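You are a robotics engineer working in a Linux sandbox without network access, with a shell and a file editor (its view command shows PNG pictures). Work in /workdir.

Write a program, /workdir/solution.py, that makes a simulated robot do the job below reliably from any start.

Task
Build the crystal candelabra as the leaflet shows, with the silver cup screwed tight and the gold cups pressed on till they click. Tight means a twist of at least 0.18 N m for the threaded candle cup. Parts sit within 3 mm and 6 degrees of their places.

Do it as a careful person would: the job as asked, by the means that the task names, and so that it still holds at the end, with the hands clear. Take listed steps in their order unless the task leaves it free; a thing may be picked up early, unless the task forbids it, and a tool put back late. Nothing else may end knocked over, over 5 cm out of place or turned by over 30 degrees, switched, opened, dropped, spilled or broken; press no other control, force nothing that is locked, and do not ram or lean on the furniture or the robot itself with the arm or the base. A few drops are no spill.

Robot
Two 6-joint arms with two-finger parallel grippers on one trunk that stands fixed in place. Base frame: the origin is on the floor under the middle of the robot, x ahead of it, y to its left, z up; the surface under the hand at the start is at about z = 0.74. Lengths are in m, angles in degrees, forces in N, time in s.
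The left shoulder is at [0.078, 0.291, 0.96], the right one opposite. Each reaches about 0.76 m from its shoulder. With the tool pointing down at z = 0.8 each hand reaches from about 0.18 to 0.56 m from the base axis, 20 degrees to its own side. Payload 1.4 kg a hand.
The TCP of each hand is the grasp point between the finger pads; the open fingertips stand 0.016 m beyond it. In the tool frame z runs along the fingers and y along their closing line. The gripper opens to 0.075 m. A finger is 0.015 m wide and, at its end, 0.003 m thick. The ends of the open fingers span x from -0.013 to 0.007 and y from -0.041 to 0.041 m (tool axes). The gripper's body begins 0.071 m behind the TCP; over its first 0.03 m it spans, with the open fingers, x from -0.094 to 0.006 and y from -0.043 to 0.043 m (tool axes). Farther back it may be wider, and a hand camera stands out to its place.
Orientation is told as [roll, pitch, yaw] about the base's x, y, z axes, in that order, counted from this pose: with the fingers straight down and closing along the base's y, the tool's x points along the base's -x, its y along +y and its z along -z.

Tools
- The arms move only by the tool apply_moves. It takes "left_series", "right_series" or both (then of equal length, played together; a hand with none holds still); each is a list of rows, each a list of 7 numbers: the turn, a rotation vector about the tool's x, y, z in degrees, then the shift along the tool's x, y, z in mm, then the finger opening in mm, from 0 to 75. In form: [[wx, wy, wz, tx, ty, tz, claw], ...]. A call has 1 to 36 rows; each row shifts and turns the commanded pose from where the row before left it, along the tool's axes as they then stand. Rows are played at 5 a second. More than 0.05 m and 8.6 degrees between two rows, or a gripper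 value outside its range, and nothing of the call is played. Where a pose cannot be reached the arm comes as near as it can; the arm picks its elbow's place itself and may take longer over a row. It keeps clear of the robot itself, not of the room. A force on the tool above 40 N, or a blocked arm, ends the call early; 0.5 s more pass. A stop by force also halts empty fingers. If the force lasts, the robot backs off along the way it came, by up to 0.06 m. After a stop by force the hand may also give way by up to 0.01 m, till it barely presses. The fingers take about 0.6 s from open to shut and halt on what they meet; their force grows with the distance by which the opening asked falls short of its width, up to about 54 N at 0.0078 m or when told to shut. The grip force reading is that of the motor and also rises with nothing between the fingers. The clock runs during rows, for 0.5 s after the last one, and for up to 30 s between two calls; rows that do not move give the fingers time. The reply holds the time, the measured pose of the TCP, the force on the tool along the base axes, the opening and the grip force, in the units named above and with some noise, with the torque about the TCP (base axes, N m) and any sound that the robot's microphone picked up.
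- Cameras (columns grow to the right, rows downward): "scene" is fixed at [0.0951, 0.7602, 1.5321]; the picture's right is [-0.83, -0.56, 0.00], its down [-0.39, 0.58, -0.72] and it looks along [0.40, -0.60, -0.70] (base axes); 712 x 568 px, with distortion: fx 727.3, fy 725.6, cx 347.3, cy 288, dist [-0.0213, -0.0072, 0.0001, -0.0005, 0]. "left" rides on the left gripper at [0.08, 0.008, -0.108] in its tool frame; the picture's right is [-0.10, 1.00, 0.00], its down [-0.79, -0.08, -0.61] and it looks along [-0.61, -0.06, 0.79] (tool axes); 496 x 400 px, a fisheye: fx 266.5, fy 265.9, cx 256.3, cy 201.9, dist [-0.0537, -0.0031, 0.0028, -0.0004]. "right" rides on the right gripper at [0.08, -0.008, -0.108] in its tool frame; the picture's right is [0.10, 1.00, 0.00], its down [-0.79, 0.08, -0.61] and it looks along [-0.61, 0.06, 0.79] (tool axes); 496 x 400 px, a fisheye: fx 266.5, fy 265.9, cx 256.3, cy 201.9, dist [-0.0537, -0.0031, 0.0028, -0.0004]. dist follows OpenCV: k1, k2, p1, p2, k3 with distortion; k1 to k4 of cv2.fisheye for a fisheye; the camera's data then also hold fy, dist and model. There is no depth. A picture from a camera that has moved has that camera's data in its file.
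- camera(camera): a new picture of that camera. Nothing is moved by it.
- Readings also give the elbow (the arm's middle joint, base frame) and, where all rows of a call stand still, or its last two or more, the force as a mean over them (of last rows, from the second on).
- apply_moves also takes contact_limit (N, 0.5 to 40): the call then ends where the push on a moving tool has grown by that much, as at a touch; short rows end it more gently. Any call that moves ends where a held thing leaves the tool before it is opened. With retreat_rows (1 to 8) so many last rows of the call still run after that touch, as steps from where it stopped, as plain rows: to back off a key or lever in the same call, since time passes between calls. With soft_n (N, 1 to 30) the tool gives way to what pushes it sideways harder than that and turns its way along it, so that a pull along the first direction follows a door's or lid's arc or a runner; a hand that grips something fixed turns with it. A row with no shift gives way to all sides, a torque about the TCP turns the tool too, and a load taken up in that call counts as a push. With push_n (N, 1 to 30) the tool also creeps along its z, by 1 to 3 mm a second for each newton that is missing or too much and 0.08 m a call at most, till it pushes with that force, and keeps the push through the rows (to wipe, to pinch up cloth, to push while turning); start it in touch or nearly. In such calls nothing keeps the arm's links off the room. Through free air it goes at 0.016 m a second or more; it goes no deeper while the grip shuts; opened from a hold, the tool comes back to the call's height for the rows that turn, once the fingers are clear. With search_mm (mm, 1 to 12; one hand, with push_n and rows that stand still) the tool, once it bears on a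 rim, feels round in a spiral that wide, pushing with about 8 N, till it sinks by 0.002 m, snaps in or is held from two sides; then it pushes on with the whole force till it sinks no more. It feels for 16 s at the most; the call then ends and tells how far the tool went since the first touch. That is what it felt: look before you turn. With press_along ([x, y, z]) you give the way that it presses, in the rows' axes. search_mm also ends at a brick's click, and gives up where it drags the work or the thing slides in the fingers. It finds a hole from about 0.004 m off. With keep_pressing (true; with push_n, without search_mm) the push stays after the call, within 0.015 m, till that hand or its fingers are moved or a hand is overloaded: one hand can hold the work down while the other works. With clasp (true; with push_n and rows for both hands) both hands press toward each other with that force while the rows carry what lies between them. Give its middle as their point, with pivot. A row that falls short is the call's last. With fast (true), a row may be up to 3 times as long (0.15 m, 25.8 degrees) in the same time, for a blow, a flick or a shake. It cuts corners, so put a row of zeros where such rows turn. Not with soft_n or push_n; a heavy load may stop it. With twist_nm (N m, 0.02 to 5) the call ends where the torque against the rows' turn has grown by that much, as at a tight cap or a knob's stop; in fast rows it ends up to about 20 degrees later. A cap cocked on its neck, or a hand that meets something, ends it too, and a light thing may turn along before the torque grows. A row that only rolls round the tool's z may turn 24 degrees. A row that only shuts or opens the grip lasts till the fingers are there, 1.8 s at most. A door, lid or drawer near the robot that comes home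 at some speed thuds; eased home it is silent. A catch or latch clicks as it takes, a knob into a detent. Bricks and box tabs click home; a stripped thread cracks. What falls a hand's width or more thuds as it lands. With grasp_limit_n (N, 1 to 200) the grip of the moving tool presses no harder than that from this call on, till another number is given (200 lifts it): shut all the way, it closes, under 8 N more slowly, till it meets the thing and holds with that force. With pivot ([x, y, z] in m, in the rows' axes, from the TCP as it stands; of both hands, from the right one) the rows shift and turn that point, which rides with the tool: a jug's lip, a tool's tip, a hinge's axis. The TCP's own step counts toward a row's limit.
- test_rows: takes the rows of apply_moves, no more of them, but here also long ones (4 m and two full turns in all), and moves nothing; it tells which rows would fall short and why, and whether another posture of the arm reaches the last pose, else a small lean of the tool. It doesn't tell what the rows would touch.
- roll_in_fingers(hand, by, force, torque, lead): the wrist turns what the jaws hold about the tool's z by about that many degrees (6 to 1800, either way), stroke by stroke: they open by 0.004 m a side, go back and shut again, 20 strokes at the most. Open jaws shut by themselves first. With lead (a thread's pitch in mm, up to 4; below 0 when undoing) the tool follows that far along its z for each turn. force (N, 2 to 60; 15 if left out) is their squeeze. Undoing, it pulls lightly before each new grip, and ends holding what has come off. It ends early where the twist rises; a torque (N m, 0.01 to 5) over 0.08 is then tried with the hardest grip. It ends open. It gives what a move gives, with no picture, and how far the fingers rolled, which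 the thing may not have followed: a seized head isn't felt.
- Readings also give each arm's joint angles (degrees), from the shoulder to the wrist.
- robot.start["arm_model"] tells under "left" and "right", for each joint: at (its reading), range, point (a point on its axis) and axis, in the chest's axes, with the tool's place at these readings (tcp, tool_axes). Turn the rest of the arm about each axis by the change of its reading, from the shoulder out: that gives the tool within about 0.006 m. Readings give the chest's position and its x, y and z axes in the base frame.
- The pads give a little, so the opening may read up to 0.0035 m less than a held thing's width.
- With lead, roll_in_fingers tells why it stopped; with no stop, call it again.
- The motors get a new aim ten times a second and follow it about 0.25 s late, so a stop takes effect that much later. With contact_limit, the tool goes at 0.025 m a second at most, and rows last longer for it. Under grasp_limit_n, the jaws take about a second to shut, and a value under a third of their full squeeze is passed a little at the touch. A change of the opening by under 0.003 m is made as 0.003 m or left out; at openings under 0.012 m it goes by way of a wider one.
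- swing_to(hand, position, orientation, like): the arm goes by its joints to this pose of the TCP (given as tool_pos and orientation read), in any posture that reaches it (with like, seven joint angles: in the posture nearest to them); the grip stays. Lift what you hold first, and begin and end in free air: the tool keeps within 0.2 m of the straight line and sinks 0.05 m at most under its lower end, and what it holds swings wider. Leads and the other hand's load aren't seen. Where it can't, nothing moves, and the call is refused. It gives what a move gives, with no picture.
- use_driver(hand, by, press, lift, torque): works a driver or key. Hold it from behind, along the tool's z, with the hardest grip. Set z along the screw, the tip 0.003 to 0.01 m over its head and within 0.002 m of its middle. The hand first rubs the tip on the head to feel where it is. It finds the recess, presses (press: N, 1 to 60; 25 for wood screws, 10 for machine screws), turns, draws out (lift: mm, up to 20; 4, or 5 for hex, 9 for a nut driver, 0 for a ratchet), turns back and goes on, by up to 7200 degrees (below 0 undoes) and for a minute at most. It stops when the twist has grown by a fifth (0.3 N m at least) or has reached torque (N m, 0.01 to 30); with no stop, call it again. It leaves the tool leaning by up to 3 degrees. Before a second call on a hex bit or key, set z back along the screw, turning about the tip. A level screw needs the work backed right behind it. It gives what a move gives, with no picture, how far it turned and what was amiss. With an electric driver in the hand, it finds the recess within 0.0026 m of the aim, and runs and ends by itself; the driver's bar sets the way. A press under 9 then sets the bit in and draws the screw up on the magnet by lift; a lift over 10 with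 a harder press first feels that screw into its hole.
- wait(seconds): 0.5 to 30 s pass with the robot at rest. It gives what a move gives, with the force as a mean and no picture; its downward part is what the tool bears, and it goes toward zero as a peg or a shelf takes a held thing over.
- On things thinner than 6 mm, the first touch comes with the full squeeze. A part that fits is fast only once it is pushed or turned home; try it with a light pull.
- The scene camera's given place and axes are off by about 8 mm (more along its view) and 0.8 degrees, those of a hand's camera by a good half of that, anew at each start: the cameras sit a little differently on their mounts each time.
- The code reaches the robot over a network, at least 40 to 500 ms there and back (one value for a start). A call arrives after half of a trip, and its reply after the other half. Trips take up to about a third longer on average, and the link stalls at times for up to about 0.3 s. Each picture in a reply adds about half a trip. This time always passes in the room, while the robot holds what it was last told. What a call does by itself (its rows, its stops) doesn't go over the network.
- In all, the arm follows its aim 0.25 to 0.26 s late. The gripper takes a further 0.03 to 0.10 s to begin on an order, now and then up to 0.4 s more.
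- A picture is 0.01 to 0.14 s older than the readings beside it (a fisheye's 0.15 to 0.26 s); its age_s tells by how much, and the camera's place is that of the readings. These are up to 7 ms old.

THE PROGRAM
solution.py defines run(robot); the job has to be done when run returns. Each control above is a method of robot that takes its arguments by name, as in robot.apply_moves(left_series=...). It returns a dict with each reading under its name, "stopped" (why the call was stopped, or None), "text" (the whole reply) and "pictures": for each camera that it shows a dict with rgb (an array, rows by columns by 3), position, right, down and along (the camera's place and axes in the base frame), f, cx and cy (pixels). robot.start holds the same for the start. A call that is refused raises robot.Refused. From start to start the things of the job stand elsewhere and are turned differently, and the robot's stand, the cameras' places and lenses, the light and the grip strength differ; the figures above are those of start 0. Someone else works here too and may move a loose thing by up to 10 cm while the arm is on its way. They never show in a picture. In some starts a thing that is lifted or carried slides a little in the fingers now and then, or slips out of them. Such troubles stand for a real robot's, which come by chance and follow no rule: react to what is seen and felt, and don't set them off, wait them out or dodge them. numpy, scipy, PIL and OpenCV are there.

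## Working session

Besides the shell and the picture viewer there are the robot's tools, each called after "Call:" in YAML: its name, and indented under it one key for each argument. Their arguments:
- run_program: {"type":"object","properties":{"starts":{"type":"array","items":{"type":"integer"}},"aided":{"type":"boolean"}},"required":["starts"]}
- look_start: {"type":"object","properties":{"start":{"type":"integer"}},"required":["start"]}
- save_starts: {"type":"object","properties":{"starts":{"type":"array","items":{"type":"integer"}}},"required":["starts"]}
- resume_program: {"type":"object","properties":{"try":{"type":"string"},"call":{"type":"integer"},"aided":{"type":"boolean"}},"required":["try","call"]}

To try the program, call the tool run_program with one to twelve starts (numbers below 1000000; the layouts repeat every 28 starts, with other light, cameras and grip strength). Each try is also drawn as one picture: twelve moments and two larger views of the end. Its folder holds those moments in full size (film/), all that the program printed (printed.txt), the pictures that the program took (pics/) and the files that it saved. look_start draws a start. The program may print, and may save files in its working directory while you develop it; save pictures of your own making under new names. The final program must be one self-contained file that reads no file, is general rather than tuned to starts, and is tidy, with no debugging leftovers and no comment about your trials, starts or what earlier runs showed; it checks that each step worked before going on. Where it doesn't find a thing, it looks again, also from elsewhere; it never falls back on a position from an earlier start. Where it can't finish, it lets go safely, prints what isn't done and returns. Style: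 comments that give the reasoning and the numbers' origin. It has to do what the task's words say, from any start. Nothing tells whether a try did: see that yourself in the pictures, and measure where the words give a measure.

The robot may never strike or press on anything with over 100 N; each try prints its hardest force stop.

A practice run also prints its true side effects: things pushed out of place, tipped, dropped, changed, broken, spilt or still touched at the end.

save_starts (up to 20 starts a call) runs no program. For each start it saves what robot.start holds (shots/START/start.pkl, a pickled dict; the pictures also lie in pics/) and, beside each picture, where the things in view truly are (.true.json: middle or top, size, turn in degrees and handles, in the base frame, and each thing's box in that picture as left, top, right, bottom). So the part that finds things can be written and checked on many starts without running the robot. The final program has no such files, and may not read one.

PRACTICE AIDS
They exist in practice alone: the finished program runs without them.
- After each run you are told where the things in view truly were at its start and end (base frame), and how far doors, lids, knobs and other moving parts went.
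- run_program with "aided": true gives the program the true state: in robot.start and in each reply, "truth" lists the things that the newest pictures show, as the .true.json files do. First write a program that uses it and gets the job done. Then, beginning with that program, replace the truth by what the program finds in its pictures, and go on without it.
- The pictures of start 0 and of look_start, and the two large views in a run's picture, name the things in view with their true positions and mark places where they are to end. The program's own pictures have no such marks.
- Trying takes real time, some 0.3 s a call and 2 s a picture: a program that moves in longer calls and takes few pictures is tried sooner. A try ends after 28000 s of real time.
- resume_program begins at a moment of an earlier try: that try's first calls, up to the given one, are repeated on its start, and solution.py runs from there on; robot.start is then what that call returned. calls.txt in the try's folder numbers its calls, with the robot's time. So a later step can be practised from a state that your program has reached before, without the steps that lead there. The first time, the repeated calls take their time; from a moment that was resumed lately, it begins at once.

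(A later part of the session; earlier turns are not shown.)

```bash
cd /workdir; cat src/50_motion.py src/55_grips.py
```

```text
# ======================================================================================
# Keeping clear of things, and moving an arm
# ======================================================================================

JOINT_LEVERS = np.array([0.5, 0.5, 0.45, 0.25, 0.2, 0.14])  # about how far the hand is from each axis
WIDE_OPEN = 75 * MM


class Obstacles:
    """Surface dots to keep clear of, sorted into cells so that most can be ruled out at once."""

    def __init__(self, dots):
        dots = np.concatenate([[(0, 0, -1.0)], *dots])
        cells, index, self.counts = np.unique(np.floor(dots / (16 * MM)) @ [1, 1e3, 1e6],
                                              return_inverse=True, return_counts=True)
        self.dots, self.firsts = dots[np.argsort(index)], np.cumsum(self.counts) - self.counts
        low, high = np.minimum.reduceat(self.dots, self.firsts), np.maximum.reduceat(self.dots, self.firsts)
        self.centres, self.radii = (low + high) / 2, norm(high - low) / 2

    def gap(self, body, within):
        """The body's distance from the dots at each of its poses, told only up to `within`."""
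        poses = body.pose[...]
        gaps, middles, reach = np.full(len(poses.p), within), poses @ body.shape.middle, body.shape.radius + within
        beyond = np.maximum(middles.min(0, initial=9) - self.centres, self.centres - middles.max(0, initial=-9)).max(1)
        cells = np.nonzero(beyond < self.radii + reach)[0]
        pose, cell = np.nonzero(cdist(middles, self.centres[cells]) < self.radii[cells] + reach)
        cell = cells[cell]
        rough = body.shape.distance(poses[pose].local(self.centres[cell]))
        np.minimum.at(gaps, pose, rough + self.radii[cell])
        near = (rough - self.radii[cell] < gaps[pose]) & (gaps[pose] > 0)
        pose, cell = pose[near], cell[near]
        counts = self.counts[cell]
        dot = np.repeat(self.firsts[cell] - np.cumsum(counts) + counts, counts) + np.arange(counts.sum())
        pose = np.repeat(pose, counts)
        np.minimum.at(gaps, pose, body.shape.distance(poses[pose].local(self.dots[dot])))
        return gaps


def height(body):
    """How far the body's lowest point is above the table."""
    return body.pose.p[..., 2] + (body.pose.R[..., 2, :] @ body.shape.hull.T).min(-1) - TABLE


def off_trunk(body):
    """How far a body is from where the controller would hold it off the robot itself.

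    It keeps about 0.025 m from a bench (x up to 0.153, z up to 0.855) and from the arms' stands on
    that (0.054 m round each first axis, z up to 1.005).
    """
    corners = body.pose.p[..., None, :] + body.shape.corners @ body.pose.R.swapaxes(-1, -2)
    x, z = corners[..., 0], corners[..., 2]
    stand = np.hypot(np.maximum(from_shoulder(corners) - 0.054, 0), np.maximum(z - 1.005, 0))
    return np.minimum(np.hypot(np.maximum(x - 0.153, 0), np.maximum(z - 0.855, 0)), stand).min(-1) - 0.022


def ways_out(tool):
    """Directions in which an open hand may leave what stands between its fingers."""
    level = unit(tool.axis * [1, 1, 0] - 0.01 * tool.R[:, 0])
    return unit(np.array([-tool.axis, UP - tool.axis, UP, -level, 0.3 * UP - level]))


def joint_line(a, b, step):
    """Postures from a (left out) to b, so that no part of the arm moves much more than a step between two."""
    count = max(1, math.ceil(norm((b - a) * JOINT_LEVERS) / step))
    return a + (b - a) * (np.arange(1, count + 1) / count)[:, None]


class Arm:
    """One arm in true coordinates, with the part that it holds."""

    def __init__(self, rig, hand):
        self.rig, self.hand, self.model = rig, hand, ArmModel(hand)
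        self.aim, self.claw = self.read, WIDE_OPEN
        # The part in the fingers, its pose in the tool frame, the grip that was meant, and the gap that it gave.
        self.held = self.in_hand = self.grip = self.width = None
        self.load = NO_LOAD  # what the command makes up for
        self.shunned = np.zeros((0, 6))  # postures in which the present step has failed

    @property
    def other(self):
        return self.rig.arms[OTHER[self.hand]]

    def reading(self, name):
        return np.asarray(self.rig.reading[f"{self.hand}_{name}"], float)

    @property
    def read(self):
        """The tool's pose as the motors tell it."""
        roll, pitch, yaw = self.reading("orientation") * DEG
        return Pose(about(2, yaw) @ about(1, pitch) @ about(0, roll) @ np.diag([-1.0, 1, -1]), self.reading("tool_pos"))

    @property
    def q(self):
        """The true joint angles."""
        read = inverse(self.model.stated, self.read)
        return self.model.true_joints(read, self.model.torque(read, self.load))

    @property
    def tool(self):
        return forward(self.model.base, self.q)

    @property
    def gap(self):
        return float(self.reading("finger_gap"))

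    def joints(self, tool):
        return inverse(self.model.base, tool)

    def bodies(self, q=None, gap=None, cargo=None):
        """Fingers, palm, camera, links and any cargo (a body in the tool frame), now or at the given postures."""
        q = self.q if q is None else q
        origins, axes = link_frames(self.model.base, q)
        links = [Body(shape, Pose(axes[..., k, :, :], origins[..., k, :])) for k, shape in LINK_SHAPES.items()]
        gap = gap if gap is not None else self.gap if self.held else self.claw
        tool = forward(self.model.base, q)
        return gripper(self.hand, tool, gap) + links + ([Body(cargo.shape, tool @ cargo.pose)] if cargo else [])

    def clearance(self, q, obstacles, gap=None, cargo=None, within=0.03, table=True):
        """For each posture, how far the arm and its cargo are from table, trunk and obstacles."""
        bodies = self.bodies(q, gap, cargo)
        clear = np.minimum.reduce([height(body) for body in bodies if table] + [np.full(len(q), within)]
                                  + [off_trunk(body) for body in bodies[:4] + bodies[6:]])
        for body in bodies:
            live = np.nonzero(clear > 0)[0]
            clear[live] = np.minimum(clear[live], obstacles.gap(Body(body.shape, body.pose[live]), within))
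        return clear

    @property
    def cargo(self):
        return self.held and Body(self.held.shape, self.in_hand)

    def has_room(self, q, obstacles, margin):
        """Whether the arm can take all of these postures, and keeps a margin from things in them."""
        q = q.reshape(-1, 6)
        return self.model.slack(q).min() > 1 * DEG and self.clearance(q, obstacles, cargo=self.cargo).min() > margin

    def route(self, goal, obstacles, margin=18 * MM):
        """A free way to a posture: straight if it can be, else over a roadmap whose legs are checked on demand."""
        if self.model.slack(goal) < -0.5 * DEG:
            raise NoWay(f"out of reach of the {self.hand} arm")
        ends = np.array([self.q, goal])
        room = self.clearance(ends, obstacles, cargo=self.cargo)
        room -= 0.3 * np.abs(room)

        def free(q):
            # Near an end that is itself close to something, the margin is only built up gradually.
            need = (room + cdist(q * JOINT_LEVERS, ends * JOINT_LEVERS) ** 2 / 1.5).min(1)
            return self.clearance(q, obstacles, cargo=self.cargo, within=margin) >= np.minimum(need, margin)

        nodes, random = ends, np.random.default_rng(0)
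        blocked, known = {}, set()
        for spread in (0, 0.15, 0.3, 0.6):
            if spread:  # more postures, scattered round the straight way and rather above it
                more = ends[0] + (ends[1] - ends[0]) * random.uniform(-0.1, 1.1, (150, 1)).clip(0, 1)
                more += random.normal(0, spread, more.shape) - np.array([0, 1, 0.5, -1, 0, 0]) * spread
                # The way out of a tight place is mostly straight back or up.
                for tool in (forward(self.model.base, end) for end in ends if len(nodes) == 2):
                    out = ways_out(tool)[:, None] * np.array([0.03, 0.06, 0.11])[:, None]
                    more = np.r_[self.joints(tool.shifted(np.r_[out.reshape(-1, 3), out[:, 2] + 0.1 * UP])), more]
                more = more[self.model.slack(more) > 1 * DEG]
                nodes = np.r_[nodes, more[free(more)][:80]]
            cost, hands = cdist(nodes * JOINT_LEVERS, nodes * JOINT_LEVERS) + 0.05, forward(self.model.base, nodes).p
            legs, news = hands - hands[:, None], list(blocked.items())
            for _ in range(80):
                # Legs that take the hand past a place where another leg was blocked are tried later.
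                for (i, k), place in news:
                    share = np.clip((legs * (place - hands)[:, None]).sum(2) / (norm(legs) ** 2 + 1e-9), 0, 1)
                    cost += 0.08 * np.exp(-(norm((hands - place)[:, None] + share[..., None] * legs) / 0.04) ** 2)
                    cost[i, k] = cost[k, i] = np.inf
                before, path = dijkstra(cost, indices=1, return_predecessors=True)[1], [0]
                if before[0] < 0:
                    break
                while path[-1] != 1:
                    path.append(before[path[-1]])
                for leg in zip(path, path[1:]):
                    if leg not in known:
                        line = joint_line(nodes[leg[0]], nodes[leg[1]], 12 * MM)
                        if len(hits := line[~free(line)]):
                            news = [(leg, forward(self.model.base, hits[len(hits) // 2]).p)]
                            blocked.update(news)
                            break
                    known.add(leg)
                else:
                    return nodes[path]
        if margin > 5 * MM:  # the calibrated arm is good to some 3 mm
            return self.route(goal, obstacles, 0.45 * margin)
        raise NoWay(f"no free way for the {self.hand} arm")

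    def rows(self, aims):
        """Rows that take the commanded pose through these poses."""
        claw = float(np.clip(self.claw, 0, WIDE_OPEN) / MM)
        return [[*np.r_[rotvec(last.R.T @ aim.R) / DEG, last.local(aim.p) / MM].tolist(), claw]
                for last, aim in zip([self.aim] + aims, aims)]

    def play(self, aims, **options):
        """Command these poses in turn; returns why the move was stopped, if it was."""
        for some in (aims[first:first + 36] for first in range(0, len(aims), 36)):  # a call takes 36 rows
            stopped = self.rig.call("apply_moves", **{f"{self.hand}_series": self.rows(some)}, **options)
            if not stopped and "out of reach" in self.rig.reading["text"]:
                stopped = "held back by its reach"
            self.aim = self.command(self.q, self.load) if stopped else some[-1]
            if stopped and self.held:
                self.rig.call("wait", seconds=1)  # if the part is gone, the fingers shut meanwhile
            self.rig.check_hands()
            if stopped:
                return stopped
        return None

    def command(self, q, load):
        """What to ask of the soft joints so that they come to rest at q under this load."""
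        lead = load_torque(self.model.base, q, load) / STIFFNESS
        return forward(self.model.stated, self.model.read_joints(q, load) - lead)

    @property
    def lag(self):
        """How far the tool trails its command for other reasons than its load: friction, or a touch."""
        return self.aim.minus(self.command(self.q, self.load))

    def follow(self, nodes):
        """Travel through these postures, at some two thirds of what a row may do."""
        # The commanded pose is only known by adding up rows; on average it has no lag.
        self.aim = self.aim.plus(-0.3 * self.lag)
        legs = [joint_line(a, b, 2 * MM) for a, b in zip(nodes, nodes[1:])]
        corners = np.cumsum([len(leg) for leg in legs]) - 1
        dense, aims, last = self.command(np.concatenate(legs), self.load), [], self.aim
        for k in range(corners[-1] + 1):
            move = dense[k].minus(last)
            if k in corners or norm(move[:3]) > 7 * DEG or norm(move[3:]) > 35 * MM:
                aims.append(last := dense[k])
        if stopped := self.play(aims + [last]):
            raise Trouble(f"the {self.hand} arm was {stopped}")

    def line(self, start, goal, step=10 * MM):
        """Postures on the straight line from one tool pose (left out) to another."""
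        move = goal.minus(start)
        count = max(1, math.ceil(norm(move[3:]) / step), math.ceil(norm(move[:3]) / (5 * DEG)))
        return self.joints(start.plus(move * (np.arange(1, count + 1) / count)[:, None]))

    def glide(self, goal, step=10 * MM, load=None):
        """Move the tool straight to a pose, keeping its present lag; a new load is taken up first."""
        lag, load, aims = self.lag, self.load if load is None else load, []
        ramp = int(norm(load[:3] - self.load[:3]) / 3)  # 3 N a row
        for k in range(ramp):
            force = self.load[:3] + (load[:3] - self.load[:3]) * (k + 1) / (ramp + 1)
            aims.append(self.command(self.q, np.r_[force, load[3:]]).plus(lag))
        q = self.line(self.tool, goal, step)
        if self.model.slack(q).min() < -1 * DEG:
            raise Trouble(f"out of reach of the {self.hand} arm")
        line, self.load = self.command(q, load).plus(lag), load
        return self.play(aims + [line[k] for k in [*range(len(q)), -1]])

    def settle(self, goal, within=1 * MM, tries=3):
        """Work off what friction has left of a move."""
        for _ in range(tries):
            if norm(goal.p - self.tool.p) < within:
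                break
            self.glide(goal)

    def weight(self, share=1.0):
        """The load of the part in the fingers."""
        weight, middle = WEIGHTS[self.held.shape]
        return np.r_[-UP * weight * share, self.in_hand @ (UP * middle * MM)]

    def relax(self):
        """Stop pressing on whatever the hand touches."""
        self.play([self.command(self.q, self.load)])

    def set_claw(self, opening, **options):
        self.claw = opening
        return self.play([self.aim], **options)



# ======================================================================================
# Choosing grips. Costs are in no unit: up to about 1 is comfortable, 3 is just possible.
# ======================================================================================

SPINS = np.arange(36) * 10 * DEG
# Spots on the pad (x, z in the tool frame, mm) that may bear on a part, and what each costs: the
# nearer to the fingertips, the less pad there is round it.
PAD_SPOTS = (((-2, 1), 0.0), ((0, 6), 0.1), ((1, 9.5), 0.3), ((3, 11.5), 0.6), ((3, 13), 1.2))
# Where each part can be gripped: place (mm), width there (mm), heading of the fingers' plane, and
# whether the part can be put into its seat that way.
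HOLDS = {
    FOOT: [((0, 0, 138), 7, 0, True)],
    LARGE_BALL: [((0, 0, 17), 41, 0, True)],
    SMALL_BALL: [((0, 0, 15), 35, 0, True)],
    RING: [((0, 0, 8), 27.5, 0, True)],
    DISH: [((0, 0, 8.5), 53.6, 0, True)],
    CANDLE: [((0, 0, 66), 20.4, 0, True), ((0, 0, 42), 20.4, 0, True)],
    DROP: [((0, 0, 52.5), 16, 0, True), ((0, 0, 27), 8.4, 0, False)],
    GOLD_CUP: [((0, 0, 25), 29, 0, True), ((0, 0, 4), 18, 0, False)],
    SILVER_CUP: [((0, 0, 31), 29, 0, True), ((0, 0, 7), 18, 0, False)],
    CROSS_ARM: [((0, -32, 8), 11, 90, True), ((0, -32, 8), 11, -90, True),
                ((-32, 0, 8), 11, 0, False), ((-32, 0, 8), 11, 180, False)]}
# Where a part can be pinched just to move it about: from and to which height (mm), its width there (mm),
# and how far from square to its axis the fingers may close (degrees).
PINCHES = {DROP: [(52, 53, 16, 35), (18, 40, 8.4, 50), (27, 36, 8.4, 80)], LARGE_BALL: [(16, 22, 41, 33)],
           SMALL_BALL: [(14, 19, 35, 33)], RING: [(6, 9, 27.5, 15)], DISH: [(7, 9, 53.6, 8)],
           CANDLE: [(30, 75, 20.4, 25)], GOLD_CUP: [(18, 30, 29, 40)], SILVER_CUP: [(24, 36, 29, 40)]}
FLOOR = 1.2 * MM  # how near to the table the open fingertips may be planned

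# A way to hold a part: the tool's pose in the part's frame, the place that is gripped and its width, the spot of
# the pads that bears on it, and a cost. The pitch is 0 with the fingers pointing down the part's axis and grows
# as they lean forward. `seats` tells whether the part can be seated that way, `square` whether it is no mere pinch.
Grip = collections.namedtuple("Grip", "tool place width spot cost pitch seats square")
Grip.__hash__, Grip.__eq__ = object.__hash__, object.__eq__
# A grip at one place: the tool's pose there, the offset from which the hand comes, how far the fingers are
# open, and how much higher than that pose it has to begin for the open fingers to clear the table.
Reach = collections.namedtuple("Reach", "cost arm part grip tool way opening lift")


def square_grip(hold, pitch, spot, cost):
    """The grip on one of a part's holds with this pitch (degrees) and spot of the pads (mm)."""
    place, width, heading, seats = hold
    R, place, spot = attitude(heading * DEG, pitch * DEG), np.array(place) * MM, np.array([spot[0], 0, spot[1]]) * MM
    return Grip(Pose(R, place - R @ spot), place, width * MM, spot, cost, pitch, seats, True)


@functools.cache
def grips_of(shape):
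    """The grips in which the fingers close on the intended place and the part stays off the palm."""
    def fits(grip):
        gaps = [body.distance(shape.dots).min() for body in gripper("left", grip.tool, grip.width + 2 * MM)]
        return min(gaps[:2]) > 0 and min(gaps[2:]) > 4 * MM

    grips = (square_grip(hold, pitch, *spot)
             for hold in HOLDS[shape] for pitch in range(-180, 180, 6) for spot in PAD_SPOTS)
    return list(filter(fits, grips))


def strain(arm, q, spare=0.0):
    """A cost for postures near the end of an arm's range; inf when out of reach, or with less than this to spare."""
    slack = arm.model.slack(q) - spare
    return np.where(slack > 2 * DEG, np.maximum(1 - slack / (14 * DEG), 0) ** 2 * 1.5, np.inf)


def crowding(clear, least=1.5 * MM):
    """A cost for passing close to things."""
    return np.where(clear > least, np.maximum(1 - clear / (9 * MM), 0) ** 2 * 2, np.inf)


def finger_height(tools, opening):
    return np.minimum(*[height(finger) for finger in gripper("left", tools, opening)[:2]])


def confinement(arm, tool, opening, obstacles):
    """A cost for a tool pose in a pocket, such as under the cross arm, by the narrows on the best way out."""
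    if arm.clearance(arm.joints(tool)[None], obstacles, opening, within=20 * MM, table=False)[0] > 18 * MM:
        return 0.0
    q = arm.joints(tool.shifted(ways_out(tool)[:, None] * np.array([15, 30, 45, 60, 85, 110])[:, None] * MM))
    ok, clear = arm.model.slack(q) > 1 * DEG, np.zeros(q.shape[:2])
    clear[ok] = arm.clearance(q[ok], obstacles, opening, within=20 * MM, table=False)
    return min(2 * crowding(np.minimum.accumulate(clear, 1)[clear > 18 * MM].max(initial=0) - 4 * MM), 4)


def ranked(arm, tools, cost, opening, obstacles, kind=None, band=0.0, putting=False):
    """Add to the costs of tool poses what it takes an arm to get there and away.

    Gives (cost, index, offset to come from) for the best pose of each kind, as far as it is within `band`
    of the best of all, cheapest first. Checking for room is slow, so it is done for promising poses only.
    """
    q, kind = arm.joints(tools), np.zeros(len(cost), int) if kind is None else kind
    # The wrist should be turned no further than need be, above all where the work is fine.
    # There it also has to be able to right a part that sits a few degrees off in the fingers.
    cost = cost + strain(arm, q, 2 * DEG * putting) + (0.4 if putting else 0.15) * np.nan_to_num(q[:, 4:] ** 2).sum(1)
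    cost += 3 * np.exp(-(cdist(np.nan_to_num(q) * JOINT_LEVERS, arm.shunned * JOINT_LEVERS) / 0.1) ** 2).sum(1)
    todo, best, found = np.nonzero(np.isfinite(cost))[0], np.full(kind.max(initial=0) + 1, np.inf), {}
    over = [height(body) for body in gripper(arm.hand, tools[todo], opening[todo])]
    cost[todo] += crowding(over[2]) + crowding(over[3] - 2 * MM)
    cost[todo[np.minimum(*over[:2]) < 0.99 * FLOOR]] = np.inf
    todo, batch = todo[np.argsort(cost[todo])], 60
    while len(todo := todo[cost[todo] < np.minimum(best[kind[todo]], best.min() + band)]):
        some, todo, batch = todo[:batch], todo[batch:], min(2 * batch, 1000)
        cost[some] += crowding(arm.clearance(q[some], obstacles, opening[some], within=9 * MM, table=False))
        some = some[cost[some] < np.minimum(best[kind[some]], best.min() + band)]
        back = -tools.axis[some, None]
        up = np.broadcast_to(UP, back.shape)
        ways = 30 * MM * up if putting else 40 * MM * unit(np.concatenate([up + back, up, back], 1))
        path = arm.joints(tools[some, None, None].shifted(ways[:, :, None] * np.array([0.25, 0.6, 1])[:, None]))
        trip = strain(arm, path)
        ok = np.isfinite(trip)
        gaps = np.broadcast_to(opening[some, None, None], ok.shape)[ok]
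        trip[ok] += crowding(arm.clearance(path[ok], obstacles, gaps, within=9 * MM, table=False))
        trip = trip.max(2) + 0.05 * np.arange(ways.shape[1])
        totals, ways = cost[some] + 0.5 * trip.min(1), ways[np.arange(len(some)), trip.argmin(1)]
        for i in np.argsort(totals):
            k, total = some[i], totals[i]
            if not putting and total < min(best[kind[k]], best.min() + band):
                total += confinement(arm, tools[k].shifted(ways[i]), opening[k], obstacles)
            if total < best[kind[k]]:
                best[kind[k]], found[kind[k]] = total, (total, k, ways[i])
    return sorted(entry for entry in found.values() if entry[0] <= best.min() + band)


def spins_for(part, grips):
    """The turns about a part's own axis at which each grip is worth trying (turns x grips)."""
    if abs(part.pose.axis[2]) > 0.98:
        return SPINS[::18, None] if part.shape is CROSS_ARM else SPINS[:, None]
    # On a part that lies, the fingers close level at just two turns.
    up, across = part.pose.R[2], np.array([grip.tool.R[:, 1] for grip in grips])
    middle = math.atan2(up[1], up[0]) - np.arctan2(across[:, 1], across[:, 0])
    return np.array([middle + (side * 90 + bank) * DEG for side in (1, -1) for bank in (0, -10, 10, -20, 20)])


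def reaches(arm, part, costs, obstacles, band=0.0, putting=False):
    """How an arm can grip a part where it is or is to be put, cheapest first; `costs` has the grips to try."""
    grips = list(costs)
    if not grips:
        return []
    spins, kind = (a.ravel() for a in np.broadcast_arrays(spins_for(part, grips), np.arange(len(grips))))
    tools = part.pose @ spun(spins) @ Pose.stack([grip.tool for grip in grips])[kind]
    cost = np.array(list(costs.values()))[kind] + 3 * np.abs(tools.R[:, 2, 1])  # the fingers should close level
    opening = np.minimum(np.array([grip.width for grip in grips])[kind] + (10 if putting else 15) * MM, WIDE_OPEN)
    return [Reach(total, arm, part, grips[kind[k]], tools[k], way, opening[k], 0.0)
            for total, k, way in ranked(arm, tools, cost, opening, obstacles, kind, band, putting)]


def pinch(arm, part, obstacles, random):
    """The best of many random pinches, for a part that lies too far or too near to something for a square grip.

    The fingers may close aslant to the part, which then turns between them, and on a slope; the lower
    fingertip then sweeps the table while the hand comes down.
    """
    rows, best, chosen = np.array(PINCHES[part.shape], float), None, None
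    ahead = math.atan2(*(part.middle - arm.model.base.p)[1::-1])
    for round_ in range(7):
        if best and round_ % 2:  # every other round stays near the best so far
            scatter = random.normal(0, 0.03, (10000, 8)) * random.uniform(0.2, 1.5, (10000, 1))
            numbers = (chosen + scatter).clip(0, 0.999)
        elif best and best.cost < 3.5:
            break
        else:
            numbers = random.random((200000, 8))
        row, along, heading, lean, roll, inward, across, spare = numbers.T
        low, high, width, most = (rows[(row * len(rows)).astype(int)] * [MM, MM, MM, DEG]).T
        heading = (heading - 0.5) * 240 * DEG
        R = attitude(ahead + heading, lean * 62 * DEG, heading + (roll - 0.5) * 280 * DEG)
        slant, slope = np.abs(np.arcsin(R[:, :, 1] @ part.pose.axis)), np.abs(np.arcsin(R[:, 2, 1]))
        # The spot lies 2 to 12 mm in from the pad's end, and the pad widens from 9 mm there at 45 degrees.
        inward, spare = (2 + 10 * inward**2) * MM, (7 + 11 * spare) * MM
        across = 2 * MM + across * (4 * MM + inward)
        depth = np.minimum.reduce([inward, across, (9 * MM + inward - across) * 0.7])
        spot, place = np.c_[7 * MM - across, 0 * across, 16 * MM - inward], UP * (low + (high - low) * along)[:, None]
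        tools = Pose(R, part.pose @ place - apply(R, spot))
        live = np.nonzero((slant < most) & (slope < 40 * DEG) & np.isfinite(arm.joints(tools)).all(1))[0]
        live = live[finger_height(tools[live], width[live] - 1 * MM) > 0.5 * MM]
        # A slender part that lies aslant between the pads, which are some 12 mm wide there, needs more room.
        opening = (width + spare + 12 * MM * np.sin(slant)) / np.cos(slant) if part.shape is DROP else width + spare
        opening = np.minimum(opening[live], WIDE_OPEN)
        lift = np.maximum(FLOOR - finger_height(tools[live], opening), 0)
        # The very end of the pads squeezes a stout part out more easily than a slender one.
        shallow = np.where(width > 10 * MM, 4.5, 3) * MM / depth
        cost = ((slant / (45 * DEG)) ** 2 + (slope / (30 * DEG)) ** 2 + shallow**2 + (8 * MM / spare) ** 2)[live]
        cost += (lift / (9 * MM)) ** 2
        cost[cost > (best.cost if best else np.inf)] = np.inf
        for total, i, way in ranked(arm, tools[live].shifted(UP * lift[:, None]), cost, opening, obstacles):
            if not best or total < best.cost:
                k = live[i]
                grip = Grip(part.pose.inv() @ tools[k], place[k], width[k], spot[k], cost[i], None, False, False)
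                best, chosen = Reach(total, arm, part, grip, tools[k], way, opening[i], lift[i]), numbers[k]
    return best


def cheapest(options):
    """The option whose first entry, its cost, is least; None if there is none."""
    return min(filter(None, options), key=lambda option: option[0], default=None)
```

```bash
cd /workdir; cat src/60_rig.py src/62_survey.py
```

```text
# ======================================================================================
# The robot with what it knows of the table
# ======================================================================================

TALL = (FOOT, CANDLE_BLOCK)  # what an arm could run into if it had been moved


class Part(Body):
    """A thing of the kit."""

    def __init__(self, shape, pose=None, host=None):
        super().__init__(shape, pose)
        self.host, self.built = host, False  # the thing that bears it, and whether it is in its final place
        self.place, self.fast = None, False  # where that is on the host, and whether it is pressed or screwed on
        self.score, self.misses = 0.35, 0  # how well its edges showed when it was found, and how often it was missed
        self.home = None  # the pose and the host that it had before it was taken or missed
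        self.riders = []  # while it is lost: what it bears, and where

    def __str__(self):
        return self.shape.name

    def veil(self):
        """Dots as high as a tall thing stands, over all the places that it may have been moved to (0.1 m away)."""
        top = max((place @ part.shape.hull)[:, 2].max() for part, place in self.riders + [(self, placed(0 * UP))])
        dots = grid(*[np.arange(-0.3, 0.3, 0.015)] * 2, [0]).reshape(-1, 3)
        return dots[norm(dots) < 0.13 + 0.1 * bool(self.riders)] + np.r_[self.pose.p[:2], TABLE + top]


class Rig:
    """The two arms, the things whose places are known, and those that are lost."""

    def __init__(self, robot):
        self.robot, self.reading = robot, robot.start
        self.arms = {hand: Arm(self, hand) for hand in HANDS}
        self.parts, self.lost = [], []
        self.clutter = np.zeros((0, 3))  # surface dots of all else that stands on the table
        self.heard, self.at_rest = "", False
        self.attempt = None  # the arm and the posture last chosen for a grip
        self.random = np.random.default_rng(0)  # one stream for all searches, so that a second try differs

    def call(self, control, **arguments):
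        """Use a control of the robot and keep its readings; returns why it was stopped, if it was."""
        try:
            self.reading = getattr(self.robot, control)(**arguments)
        except self.robot.Refused as refusal:
            raise Trouble(f"a move was refused ({refusal})") from refusal
        self.heard, self.at_rest = self.heard + str(self.reading.get("heard", "")), control == "wait"
        return self.reading["stopped"]

    def check_hands(self):
        """Carry the held parts along with the hands; fingers that have shut have lost theirs."""
        for arm in self.arms.values():
            if part := arm.held:
                part.pose = arm.tool @ arm.in_hand
                if arm.gap < 3 * MM:
                    arm.held = None
                    self.lose(part)
                    raise Slip(f"the {part} slipped out of the {arm.hand} hand")

    def rest(self):
        """Let the arms stop creeping, since a picture is up to 0.26 s older than the readings that place it."""
        if not self.at_rest:
            if self.call("wait", seconds=0.5):  # a stop makes the measured pose the commanded one
                for arm in self.arms.values():
                    arm.aim = arm.command(arm.q, arm.load)
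            self.check_hands()

    def picture(self, arm):
        self.rest()
        data = self.robot.camera(camera=arm.hand)["pictures"][arm.hand]
        return Picture(data, arm.model, arm.gap, arm.other.bodies(), arm.load)

    def others(self, *parts):
        return [part for part in self.parts if part not in parts]

    def family(self, part):
        """The part with all that sits on it."""
        return [part] + [member for child in self.parts if child.host is part for member in self.family(child)]

    def lose(self, part):
        """Count a part, with all that it bears, as no longer known."""
        family = self.family(part)
        part.riders = [(rider, part.pose.inv() @ rider.pose) for rider in family[1:]]
        self.parts, self.lost = self.others(*family), self.lost + [part]

    def regain(self, part, pose, host=None):
        """Count a lost part as found at this pose."""
        part.pose, part.host = pose, host
        for rider, place in part.riders:
            rider.pose = pose @ place
        self.parts += [part] + [rider for rider, _ in part.riders]
        self.lost.remove(part)
        self.clutter = self.clutter[part.distance(self.clutter) > 15 * MM]

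    def obstacles(self, arm=None, but=(), more=()):
        """What stands on the table and, for a given arm, the other arm too."""
        bodies = self.others(*but, *[a.held for a in self.arms.values()]) + list(more)
        if arm:
            bodies += arm.other.bodies() + [part for part in [arm.other.held] if part and part not in but]
        return Obstacles([self.clutter] + self.veils() + [body.dots() for body in bodies])

    def veils(self):
        return [part.veil() for part in self.lost if part.pose and part.shape in TALL]

    def park(self, arm):
        """Take an arm to its own side, high over the table and clear of the work."""
        side = SIDE[arm.hand]
        rest = arm.joints(Pose(attitude(10 * DEG * side, 25 * DEG), [0.33, 0.38 * side, 1.03]))
        if np.abs(arm.q - rest).max() > 3 * DEG:
            arm.follow(arm.route(rest, self.obstacles(arm)))

    def make_way(self, arm, postures):
        """The other arm steps aside if it is in the way of these postures."""
        near = Obstacles([body.dots() for body in arm.other.bodies()])
        gap = min(near.gap(body, 0.03).min() for body in arm.bodies(postures, cargo=arm.cargo))
        if gap < 0.02 and not arm.other.held:
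            self.park(arm.other)

    def travel(self, arm, q):
        if np.isfinite(q).all():
            self.make_way(arm, joint_line(arm.q, q, 0.03))
        arm.follow(arm.route(q, self.obstacles(arm)))

    def face(self, arm, spot, merit, far, hiding=(), spots=None, keep_off=(), count=10000):
        """Take an arm to the best of many random places from which its camera sees a spot.

        `merit` rates the directions toward the camera and `far` bounds its distance. The bodies in `hiding`
        must leave most of `spots` in sight, and the arm stays clear of those in `keep_off` too.
        """
        random = self.random
        out = unit(random.normal(size=(count, 3)))
        out[:, 2] = np.abs(out[:, 2]) * 1.15 - 0.15
        out, distance = unit(out), random.uniform(*far, count)
        # The spot is to lie in the half of the picture that the fingers leave free.
        tilt = about(0, random.uniform(8, 26, count) * DEG) @ about(1, random.uniform(-35, 35, count) * DEG)
        down = unit(np.cross(out, random.normal(size=(count, 3))))
        R = np.stack([np.cross(down, -out), down, -out], -1) @ tilt.swapaxes(1, 2)
        q = arm.joints(Pose(R, spot + out * distance[:, None]) @ arm.model.mount.inv())
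        cost = strain(arm, q) - merit(out) + 6 * distance + 0.5 * np.nan_to_num(norm((q - arm.q) * JOINT_LEVERS))
        order = np.argsort(cost)[:np.isfinite(cost).sum()]
        obstacles, spots, failed = self.obstacles(arm, more=keep_off), np.array([spot] if spots is None else spots), []
        for some in (order[first:first + 25] for first in range(0, len(order), 25)):
            for k in some[arm.clearance(q[some], obstacles, cargo=arm.cargo) > 22 * MM]:
                new = len(failed) < 4 and all(norm((q[k] - other) * JOINT_LEVERS) > 0.15 for other in failed)
                if new and hidden(spots, spot + out[k] * distance[k], hiding).mean() < 0.3:
                    try:
                        return self.travel(arm, q[k])
                    except NoWay:
                        failed.append(q[k])
        if count > 10000:
            raise Trouble(f"the {arm.hand} camera has no view of the work")
        return self.face(arm, spot, merit, (far[0], 1.4 * far[1]), hiding, spots, keep_off, 60000)


# ======================================================================================
# Taking stock of the table, and looking again for what is missed
# ======================================================================================

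# Postures of the left arm (degrees; the right one mirrors them) from which its camera covers its half
# of the table. They were picked to tell as much as can be about the arm's errors, with the hand above
# z = 0.95 (the rod ends at 0.91) and short of the leaflet.
SURVEY = np.array([(-9, -10, 25, 68, 3, -22), (-34, 19, -6, 78, 33, -92), (-30, 33, -30, 72, 14, -106),
                   (8, 49, -48, 67, -1, -110), (-25, 5, 16, 79, -25, -101), (-40, 5, 25, 10, 15, -60),
                   (29, 28, -20, 77, 3, -39), (-4, 22, -10, 78, 0, -26), (-19, 18, -7, 62, 3, 20),
                   (-27, 30, -25, 77, -1, 37), (-45, 12, 5, 30, -5, 10), (-7, 17, 4, 78, 24, 65),
                   (2, 27, -20, 78, 0, 60), (-29, 51, -52, 48, -2, 110), (1, 42, -38, 56, -1, 110),
                   (33, 28, -22, 70, -23, 89), (37, 7, 10, 65, -36, 77), (41, -33, 41, 59, -23, 46),
                   (30, -15, 45, 10, -45, 50)]) * DEG
# What lies on the table, large things first; the tilts (degrees) in which each is laid out, and those in which it
# can also come to rest after a fall. They follow from the sections.
LARGE = {FOOT: 1, CROSS_ARM: 1, EMPTY_BLOCK: 1, CANDLE_BLOCK: 1}
SMALL = {SMALL_BALL: 1, LARGE_BALL: 2, DISH: 3, DROP: 4, RING: 1, GOLD_CUP: 2, SILVER_CUP: 1}
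LAID_OUT = {shape: (0,) for shape in COLOURS} | {DROP: (84.5,), GOLD_CUP: (90,), SILVER_CUP: (90, 74), CANDLE: (90,)}
FALLEN = {DISH: (180,), SMALL_BALL: (81, 47), LARGE_BALL: (75, 43), RING: (90,), GOLD_CUP: (67, 0, 180),
          SILVER_CUP: (0, 180), CANDLE: (0,)}
RESTS = {shape: tilts + FALLEN.get(shape, ()) for shape, tilts in LAID_OUT.items()}
# A find's merit is the score of its fit (less if under 300 pixels of edge show), with some credit for its colours.
# The right thing gets 0.2 to 0.8, a wrong one seldom over 0.15; a likely find is only accepted from close by.
SURE, LIKELY = 0.22, 0.14
LOOKALIKE = {RING: GOLD_CUP, GOLD_CUP: RING}  # alike in colour and width; only the better fit tells them apart


def overlap(a, b):
    return norm(a.middle - b.middle) < 10 * MM or b.distance(a.dots()).min() < -2.5 * MM


def likeliest(doubts):
    """The three best of some spots with merits."""
    return [spot for _, spot in sorted(doubts, key=lambda doubt: -doubt[0])[:3]]


class Surveyor(Rig):
    """Finds things."""

    def __init__(self, robot):
        super().__init__(robot)
        self.barred = False  # the cells of a chart that lie under wide things other than the kit's

    def look_round(self):
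        """Pictures of the whole table."""
        pictures = []
        for arm in self.arms.values():
            self.park(arm.other)
            arm.claw = WIDE_OPEN
            for posture in SURVEY * np.where([1, 0, 0, 0, 1, 1], SIDE[arm.hand], 1):
                if not self.parts or arm.has_room(posture, self.obstacles(arm), 20 * MM):
                    self.travel(arm, posture)
                    pictures.append(self.picture(arm))
        self.park(arm)
        return pictures

    def look_at(self, spot):
        """Steep pictures of a spot on the table from three sides."""
        arm, pictures = self.arms["left" if spot[1] > 0 else "right"], []
        self.park(arm.other)
        for heading in np.array([-60, 180, 60]) * DEG:
            wish = unit(UP + 0.45 * flat(heading))
            self.face(arm, spot * [1, 1, 0] + UP * TABLE, lambda out: 12 * out @ wish, (0.21, 0.45))
            pictures.append(self.picture(arm))
        return pictures

    def confirm(self, part, pictures, edge=70):
        """Fit a resting part where it was: True if it is there, False if not, None if too few pixels of edge show."""
        family = self.family(part)
        others, close = self.others(*family), min(norm(picture.camera.p - part.middle) for picture in pictures) < 0.35
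        # A part that has been missed before and found again may just show badly from where the hand looks.
        least = max(0.45 * min(part.score, 0.45) * 0.75**part.misses, 0.11)
        guess = on_table(family, 3 * MM, 4 * DEG)
        search(guess, pictures, others, 800, 1.5)
        fit([guess], pictures, others)
        there = bool(guess.score > least) if guess.seen > edge * len(pictures) else None
        if not (there and close):  # from far away the place is told no better than it is known
            guess.set(0 * guess.state)
        return there

    def miss(self, part):
        """Count a part as lost because it does not show where it was."""
        part.home, part.misses = (part.pose, part.host), part.misses + 1
        self.lose(part)

    def mind_tall(self, pictures):
        """Miss the tall things that these pictures show to be gone; returns them."""
        tall = [part for part in self.parts if part.shape in TALL and not part.built]
        gone = [part for part in tall if self.confirm(part, pictures, 200) is False]
        for part in gone:
            self.miss(part)
        return gone

    def find(self, chart, rests, rise=0.0):
        """Put lost things where the chart shows them; returns the spots in doubt, with their merits.

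        `rests` maps the shapes to their tilts, and `rise` is how far the table's height may be off. All shapes
        compete for each spot, the best fit first. What is then still missing gets a second round on the rest.
        """
        finds, tried, doubts = [], set(), []
        for _ in range(2):
            wanted = collections.Counter(part.shape for part in self.lost)
            for shape in [shape for shape in rests if wanted[shape] or wanted[LOOKALIKE.get(shape)]]:
                seeds = [(*seed, tilt) for tilt in rests[shape] for seed in chart.seeds(shape, tilt, wanted[shape] + 4)]
                for strength, poses, tilt in seeds:
                    key = (shape, tilt, *np.round(poses[0] @ shape.middle, 2))
                    if key not in tried and strength > 0.5 * max(seed[0] for seed in seeds):
                        guess = try_poses(shape, poses, chart.pictures, self.parts, rise)
                        # A ball that lies aslant looks much like an upright one, and is much rarer.
                        merit = guess.score * min(guess.seen / 300, 1) * (1 if tilt in LAID_OUT[shape] else 0.85)
                        merit += 0.3 * (min(strength, 0.8) - 0.6)
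                        finds.append((merit, guess.score, guess.bodies[0]))
                        tried.add(key)
            taken, doubts = list(self.parts), []
            for merit, score, body in sorted(finds, key=lambda find: -find[0]):
                if any(overlap(body, other) for other in taken):
                    continue
                taken.append(body)
                close = all(norm(picture.camera.p - body.middle) < 0.34 for picture in chart.pictures)
                alike = [part for part in self.lost if part.shape is body.shape]
                for part in sorted(alike, key=lambda part: norm(part.middle - body.middle) if part.pose else 1)[:1]:
                    if merit > (LIKELY if close else SURE):
                        part.score = score
                        self.regain(part, body.pose)
                        chart.erase(body)
                    else:
                        doubts.append((merit, body.middle))
        return doubts

    def seek(self, pictures):
        """Look for all that is lost in these pictures, however it may lie; returns the spots in doubt."""
        chart = Chart(pictures, self.parts, self.barred)
        for part in self.parts:
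            chart.erase(part, 3 * MM)
        return likeliest(self.find(chart, RESTS))

    def look_near(self, spot):
        """See what has changed round a spot."""
        def check(borne):
            near = [part for part in self.parts if not part.built and norm((part.middle - spot)[:2]) < 0.12]
            for part in near:
                if bool(part.host) == borne and self.confirm(part, pictures) is False:
                    self.miss(part)

        pictures = self.look_at(spot)
        check(borne=False)
        self.seek(pictures)
        for part in [part for part in self.lost if part.home and norm((part.home[0].p - spot)[:2]) < 0.15]:
            self.try_home(part, pictures)
        check(borne=True)  # only now is it known where the candles' block stands

    def try_home(self, part, pictures):
        """See whether a lost part is just where it was last at rest."""
        (pose, host), last = part.home, part.pose
        taken = any(overlap(Body(part.shape, pose), other) for other in self.others(host))
        self.regain(part, pose, host)
        if not (there := not taken and self.confirm(part, pictures)):
            self.lose(part)
            part.pose, part.home = last, part.home if there is None else None

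    def restock(self, spots, thorough=True):
        """Find what is lost: round these spots, then all over the table, then where a small part may hide."""
        for spot in spots:
            if self.lost:
                self.look_near(spot)
        if self.lost and thorough:
            self.restock(self.seek(self.look_round()) + self.nooks(), False)

    def nooks(self):
        """Spots beside the large things, behind which a small one may hide."""
        return [part.pose @ (end * part.shape.hull.max(0) * [1.2, 0, 0])
                for part in self.parts if part.shape in (EMPTY_BLOCK, CANDLE_BLOCK, FOOT) for end in (1, -1)]

    def level(self, pictures):
        """Turn and lift the arms' frame so that the things found stand on a level table at its stated height."""
        parts = [part for part in self.parts if not part.host]
        if not parts:
            raise Trouble("nothing of the kit is to be seen")
        places, heights = np.array([part.middle for part in parts]), np.array([height(part) for part in parts])
        middle = places.mean(0)
        slopes = np.c_[places[:, 1] - middle[1], middle[0] - places[:, 0], np.ones(len(parts))]
        *tilt, lift = np.linalg.solve(slopes.T @ slopes + np.diag([0.003, 0.003, 0]), -slopes.T @ heights)
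        move = placed(0 * UP).turned(turn(np.r_[tilt, 0]), middle).shifted(UP * lift)
        for arm in self.arms.values():
            base = move @ arm.model.base
            arm.model.set(np.r_[arm.model.errors[:18], rotvec(base.R), base.p - arm.model.stated.p])
        for picture in pictures:
            picture.camera, picture.tool = move @ picture.camera, move @ picture.tool
            picture.others = [Body(body.shape, move @ body.pose) for body in picture.others]
        for part in self.parts:
            part.pose = part.pose.shifted(move @ part.middle - part.middle)

    def take_stock(self, pictures):
        """Find the kit, and what else is in the way; returns the spots in doubt."""
        self.lost = [Part(shape) for shape, count in {**LARGE, **SMALL}.items() for _ in range(count)]
        block = next(part for part in self.lost if part.shape is CANDLE_BLOCK)
        block.riders = [(Part(CANDLE, host=block), placed(hole * MM)) for hole in CANDLE_HOLES]
        doubts = []
        for shapes, rise in ((LARGE, 4 * MM), (SMALL, 1.5 * MM)):
            doubts += self.find(Chart(pictures, self.parts), {shape: LAID_OUT[shape] for shape in shapes}, rise)
            self.level(pictures)
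        for part in self.parts:
            part.pose = part.pose.shifted(UP * (CANDLE_HOLES[0, 2] * MM * bool(part.host) - height(part)))
            guess, others = on_table([part], 1.5 * MM, 2 * DEG), self.others(part)
            fit([guess], best_views(part, pictures, others, 8), others)
            part.score = guess.score
        chart = Chart(pictures, self.parts)
        for part in self.parts:
            chart.erase(part)
        self.clutter, self.barred = chart.clutter(), chart.wide()
        return likeliest(doubts)

    def survey(self):
        """Calibrate both arms on pictures of the whole table and find the kit in them; returns spots to look at."""
        self.parts, self.lost = [], []
        # Until the table has been seen, anything may stand on it as high as the rod, or as the leaflet at the back.
        across = np.arange(-0.75, 0.75, 0.015)
        self.clutter = np.r_[grid(np.arange(0.2, 0.71, 0.015), across, [0.915]).reshape(-1, 3),
                             grid([0.70], across, np.arange(0.93, 1.1, 0.015)).reshape(-1, 3)]
        pictures, calibration = self.look_round(), Calibration({hand: arm.model for hand, arm in self.arms.items()})
        for picture in pictures:
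            calibration.add(picture)
        calibration.solve()
        doubts = self.take_stock(pictures)
        # The chart goes by the majority of the pictures, so what has been moved of late shows only in the last ones.
        return [part.middle for part in self.mind_tall(pictures[-8:])] + doubts + self.nooks()
```

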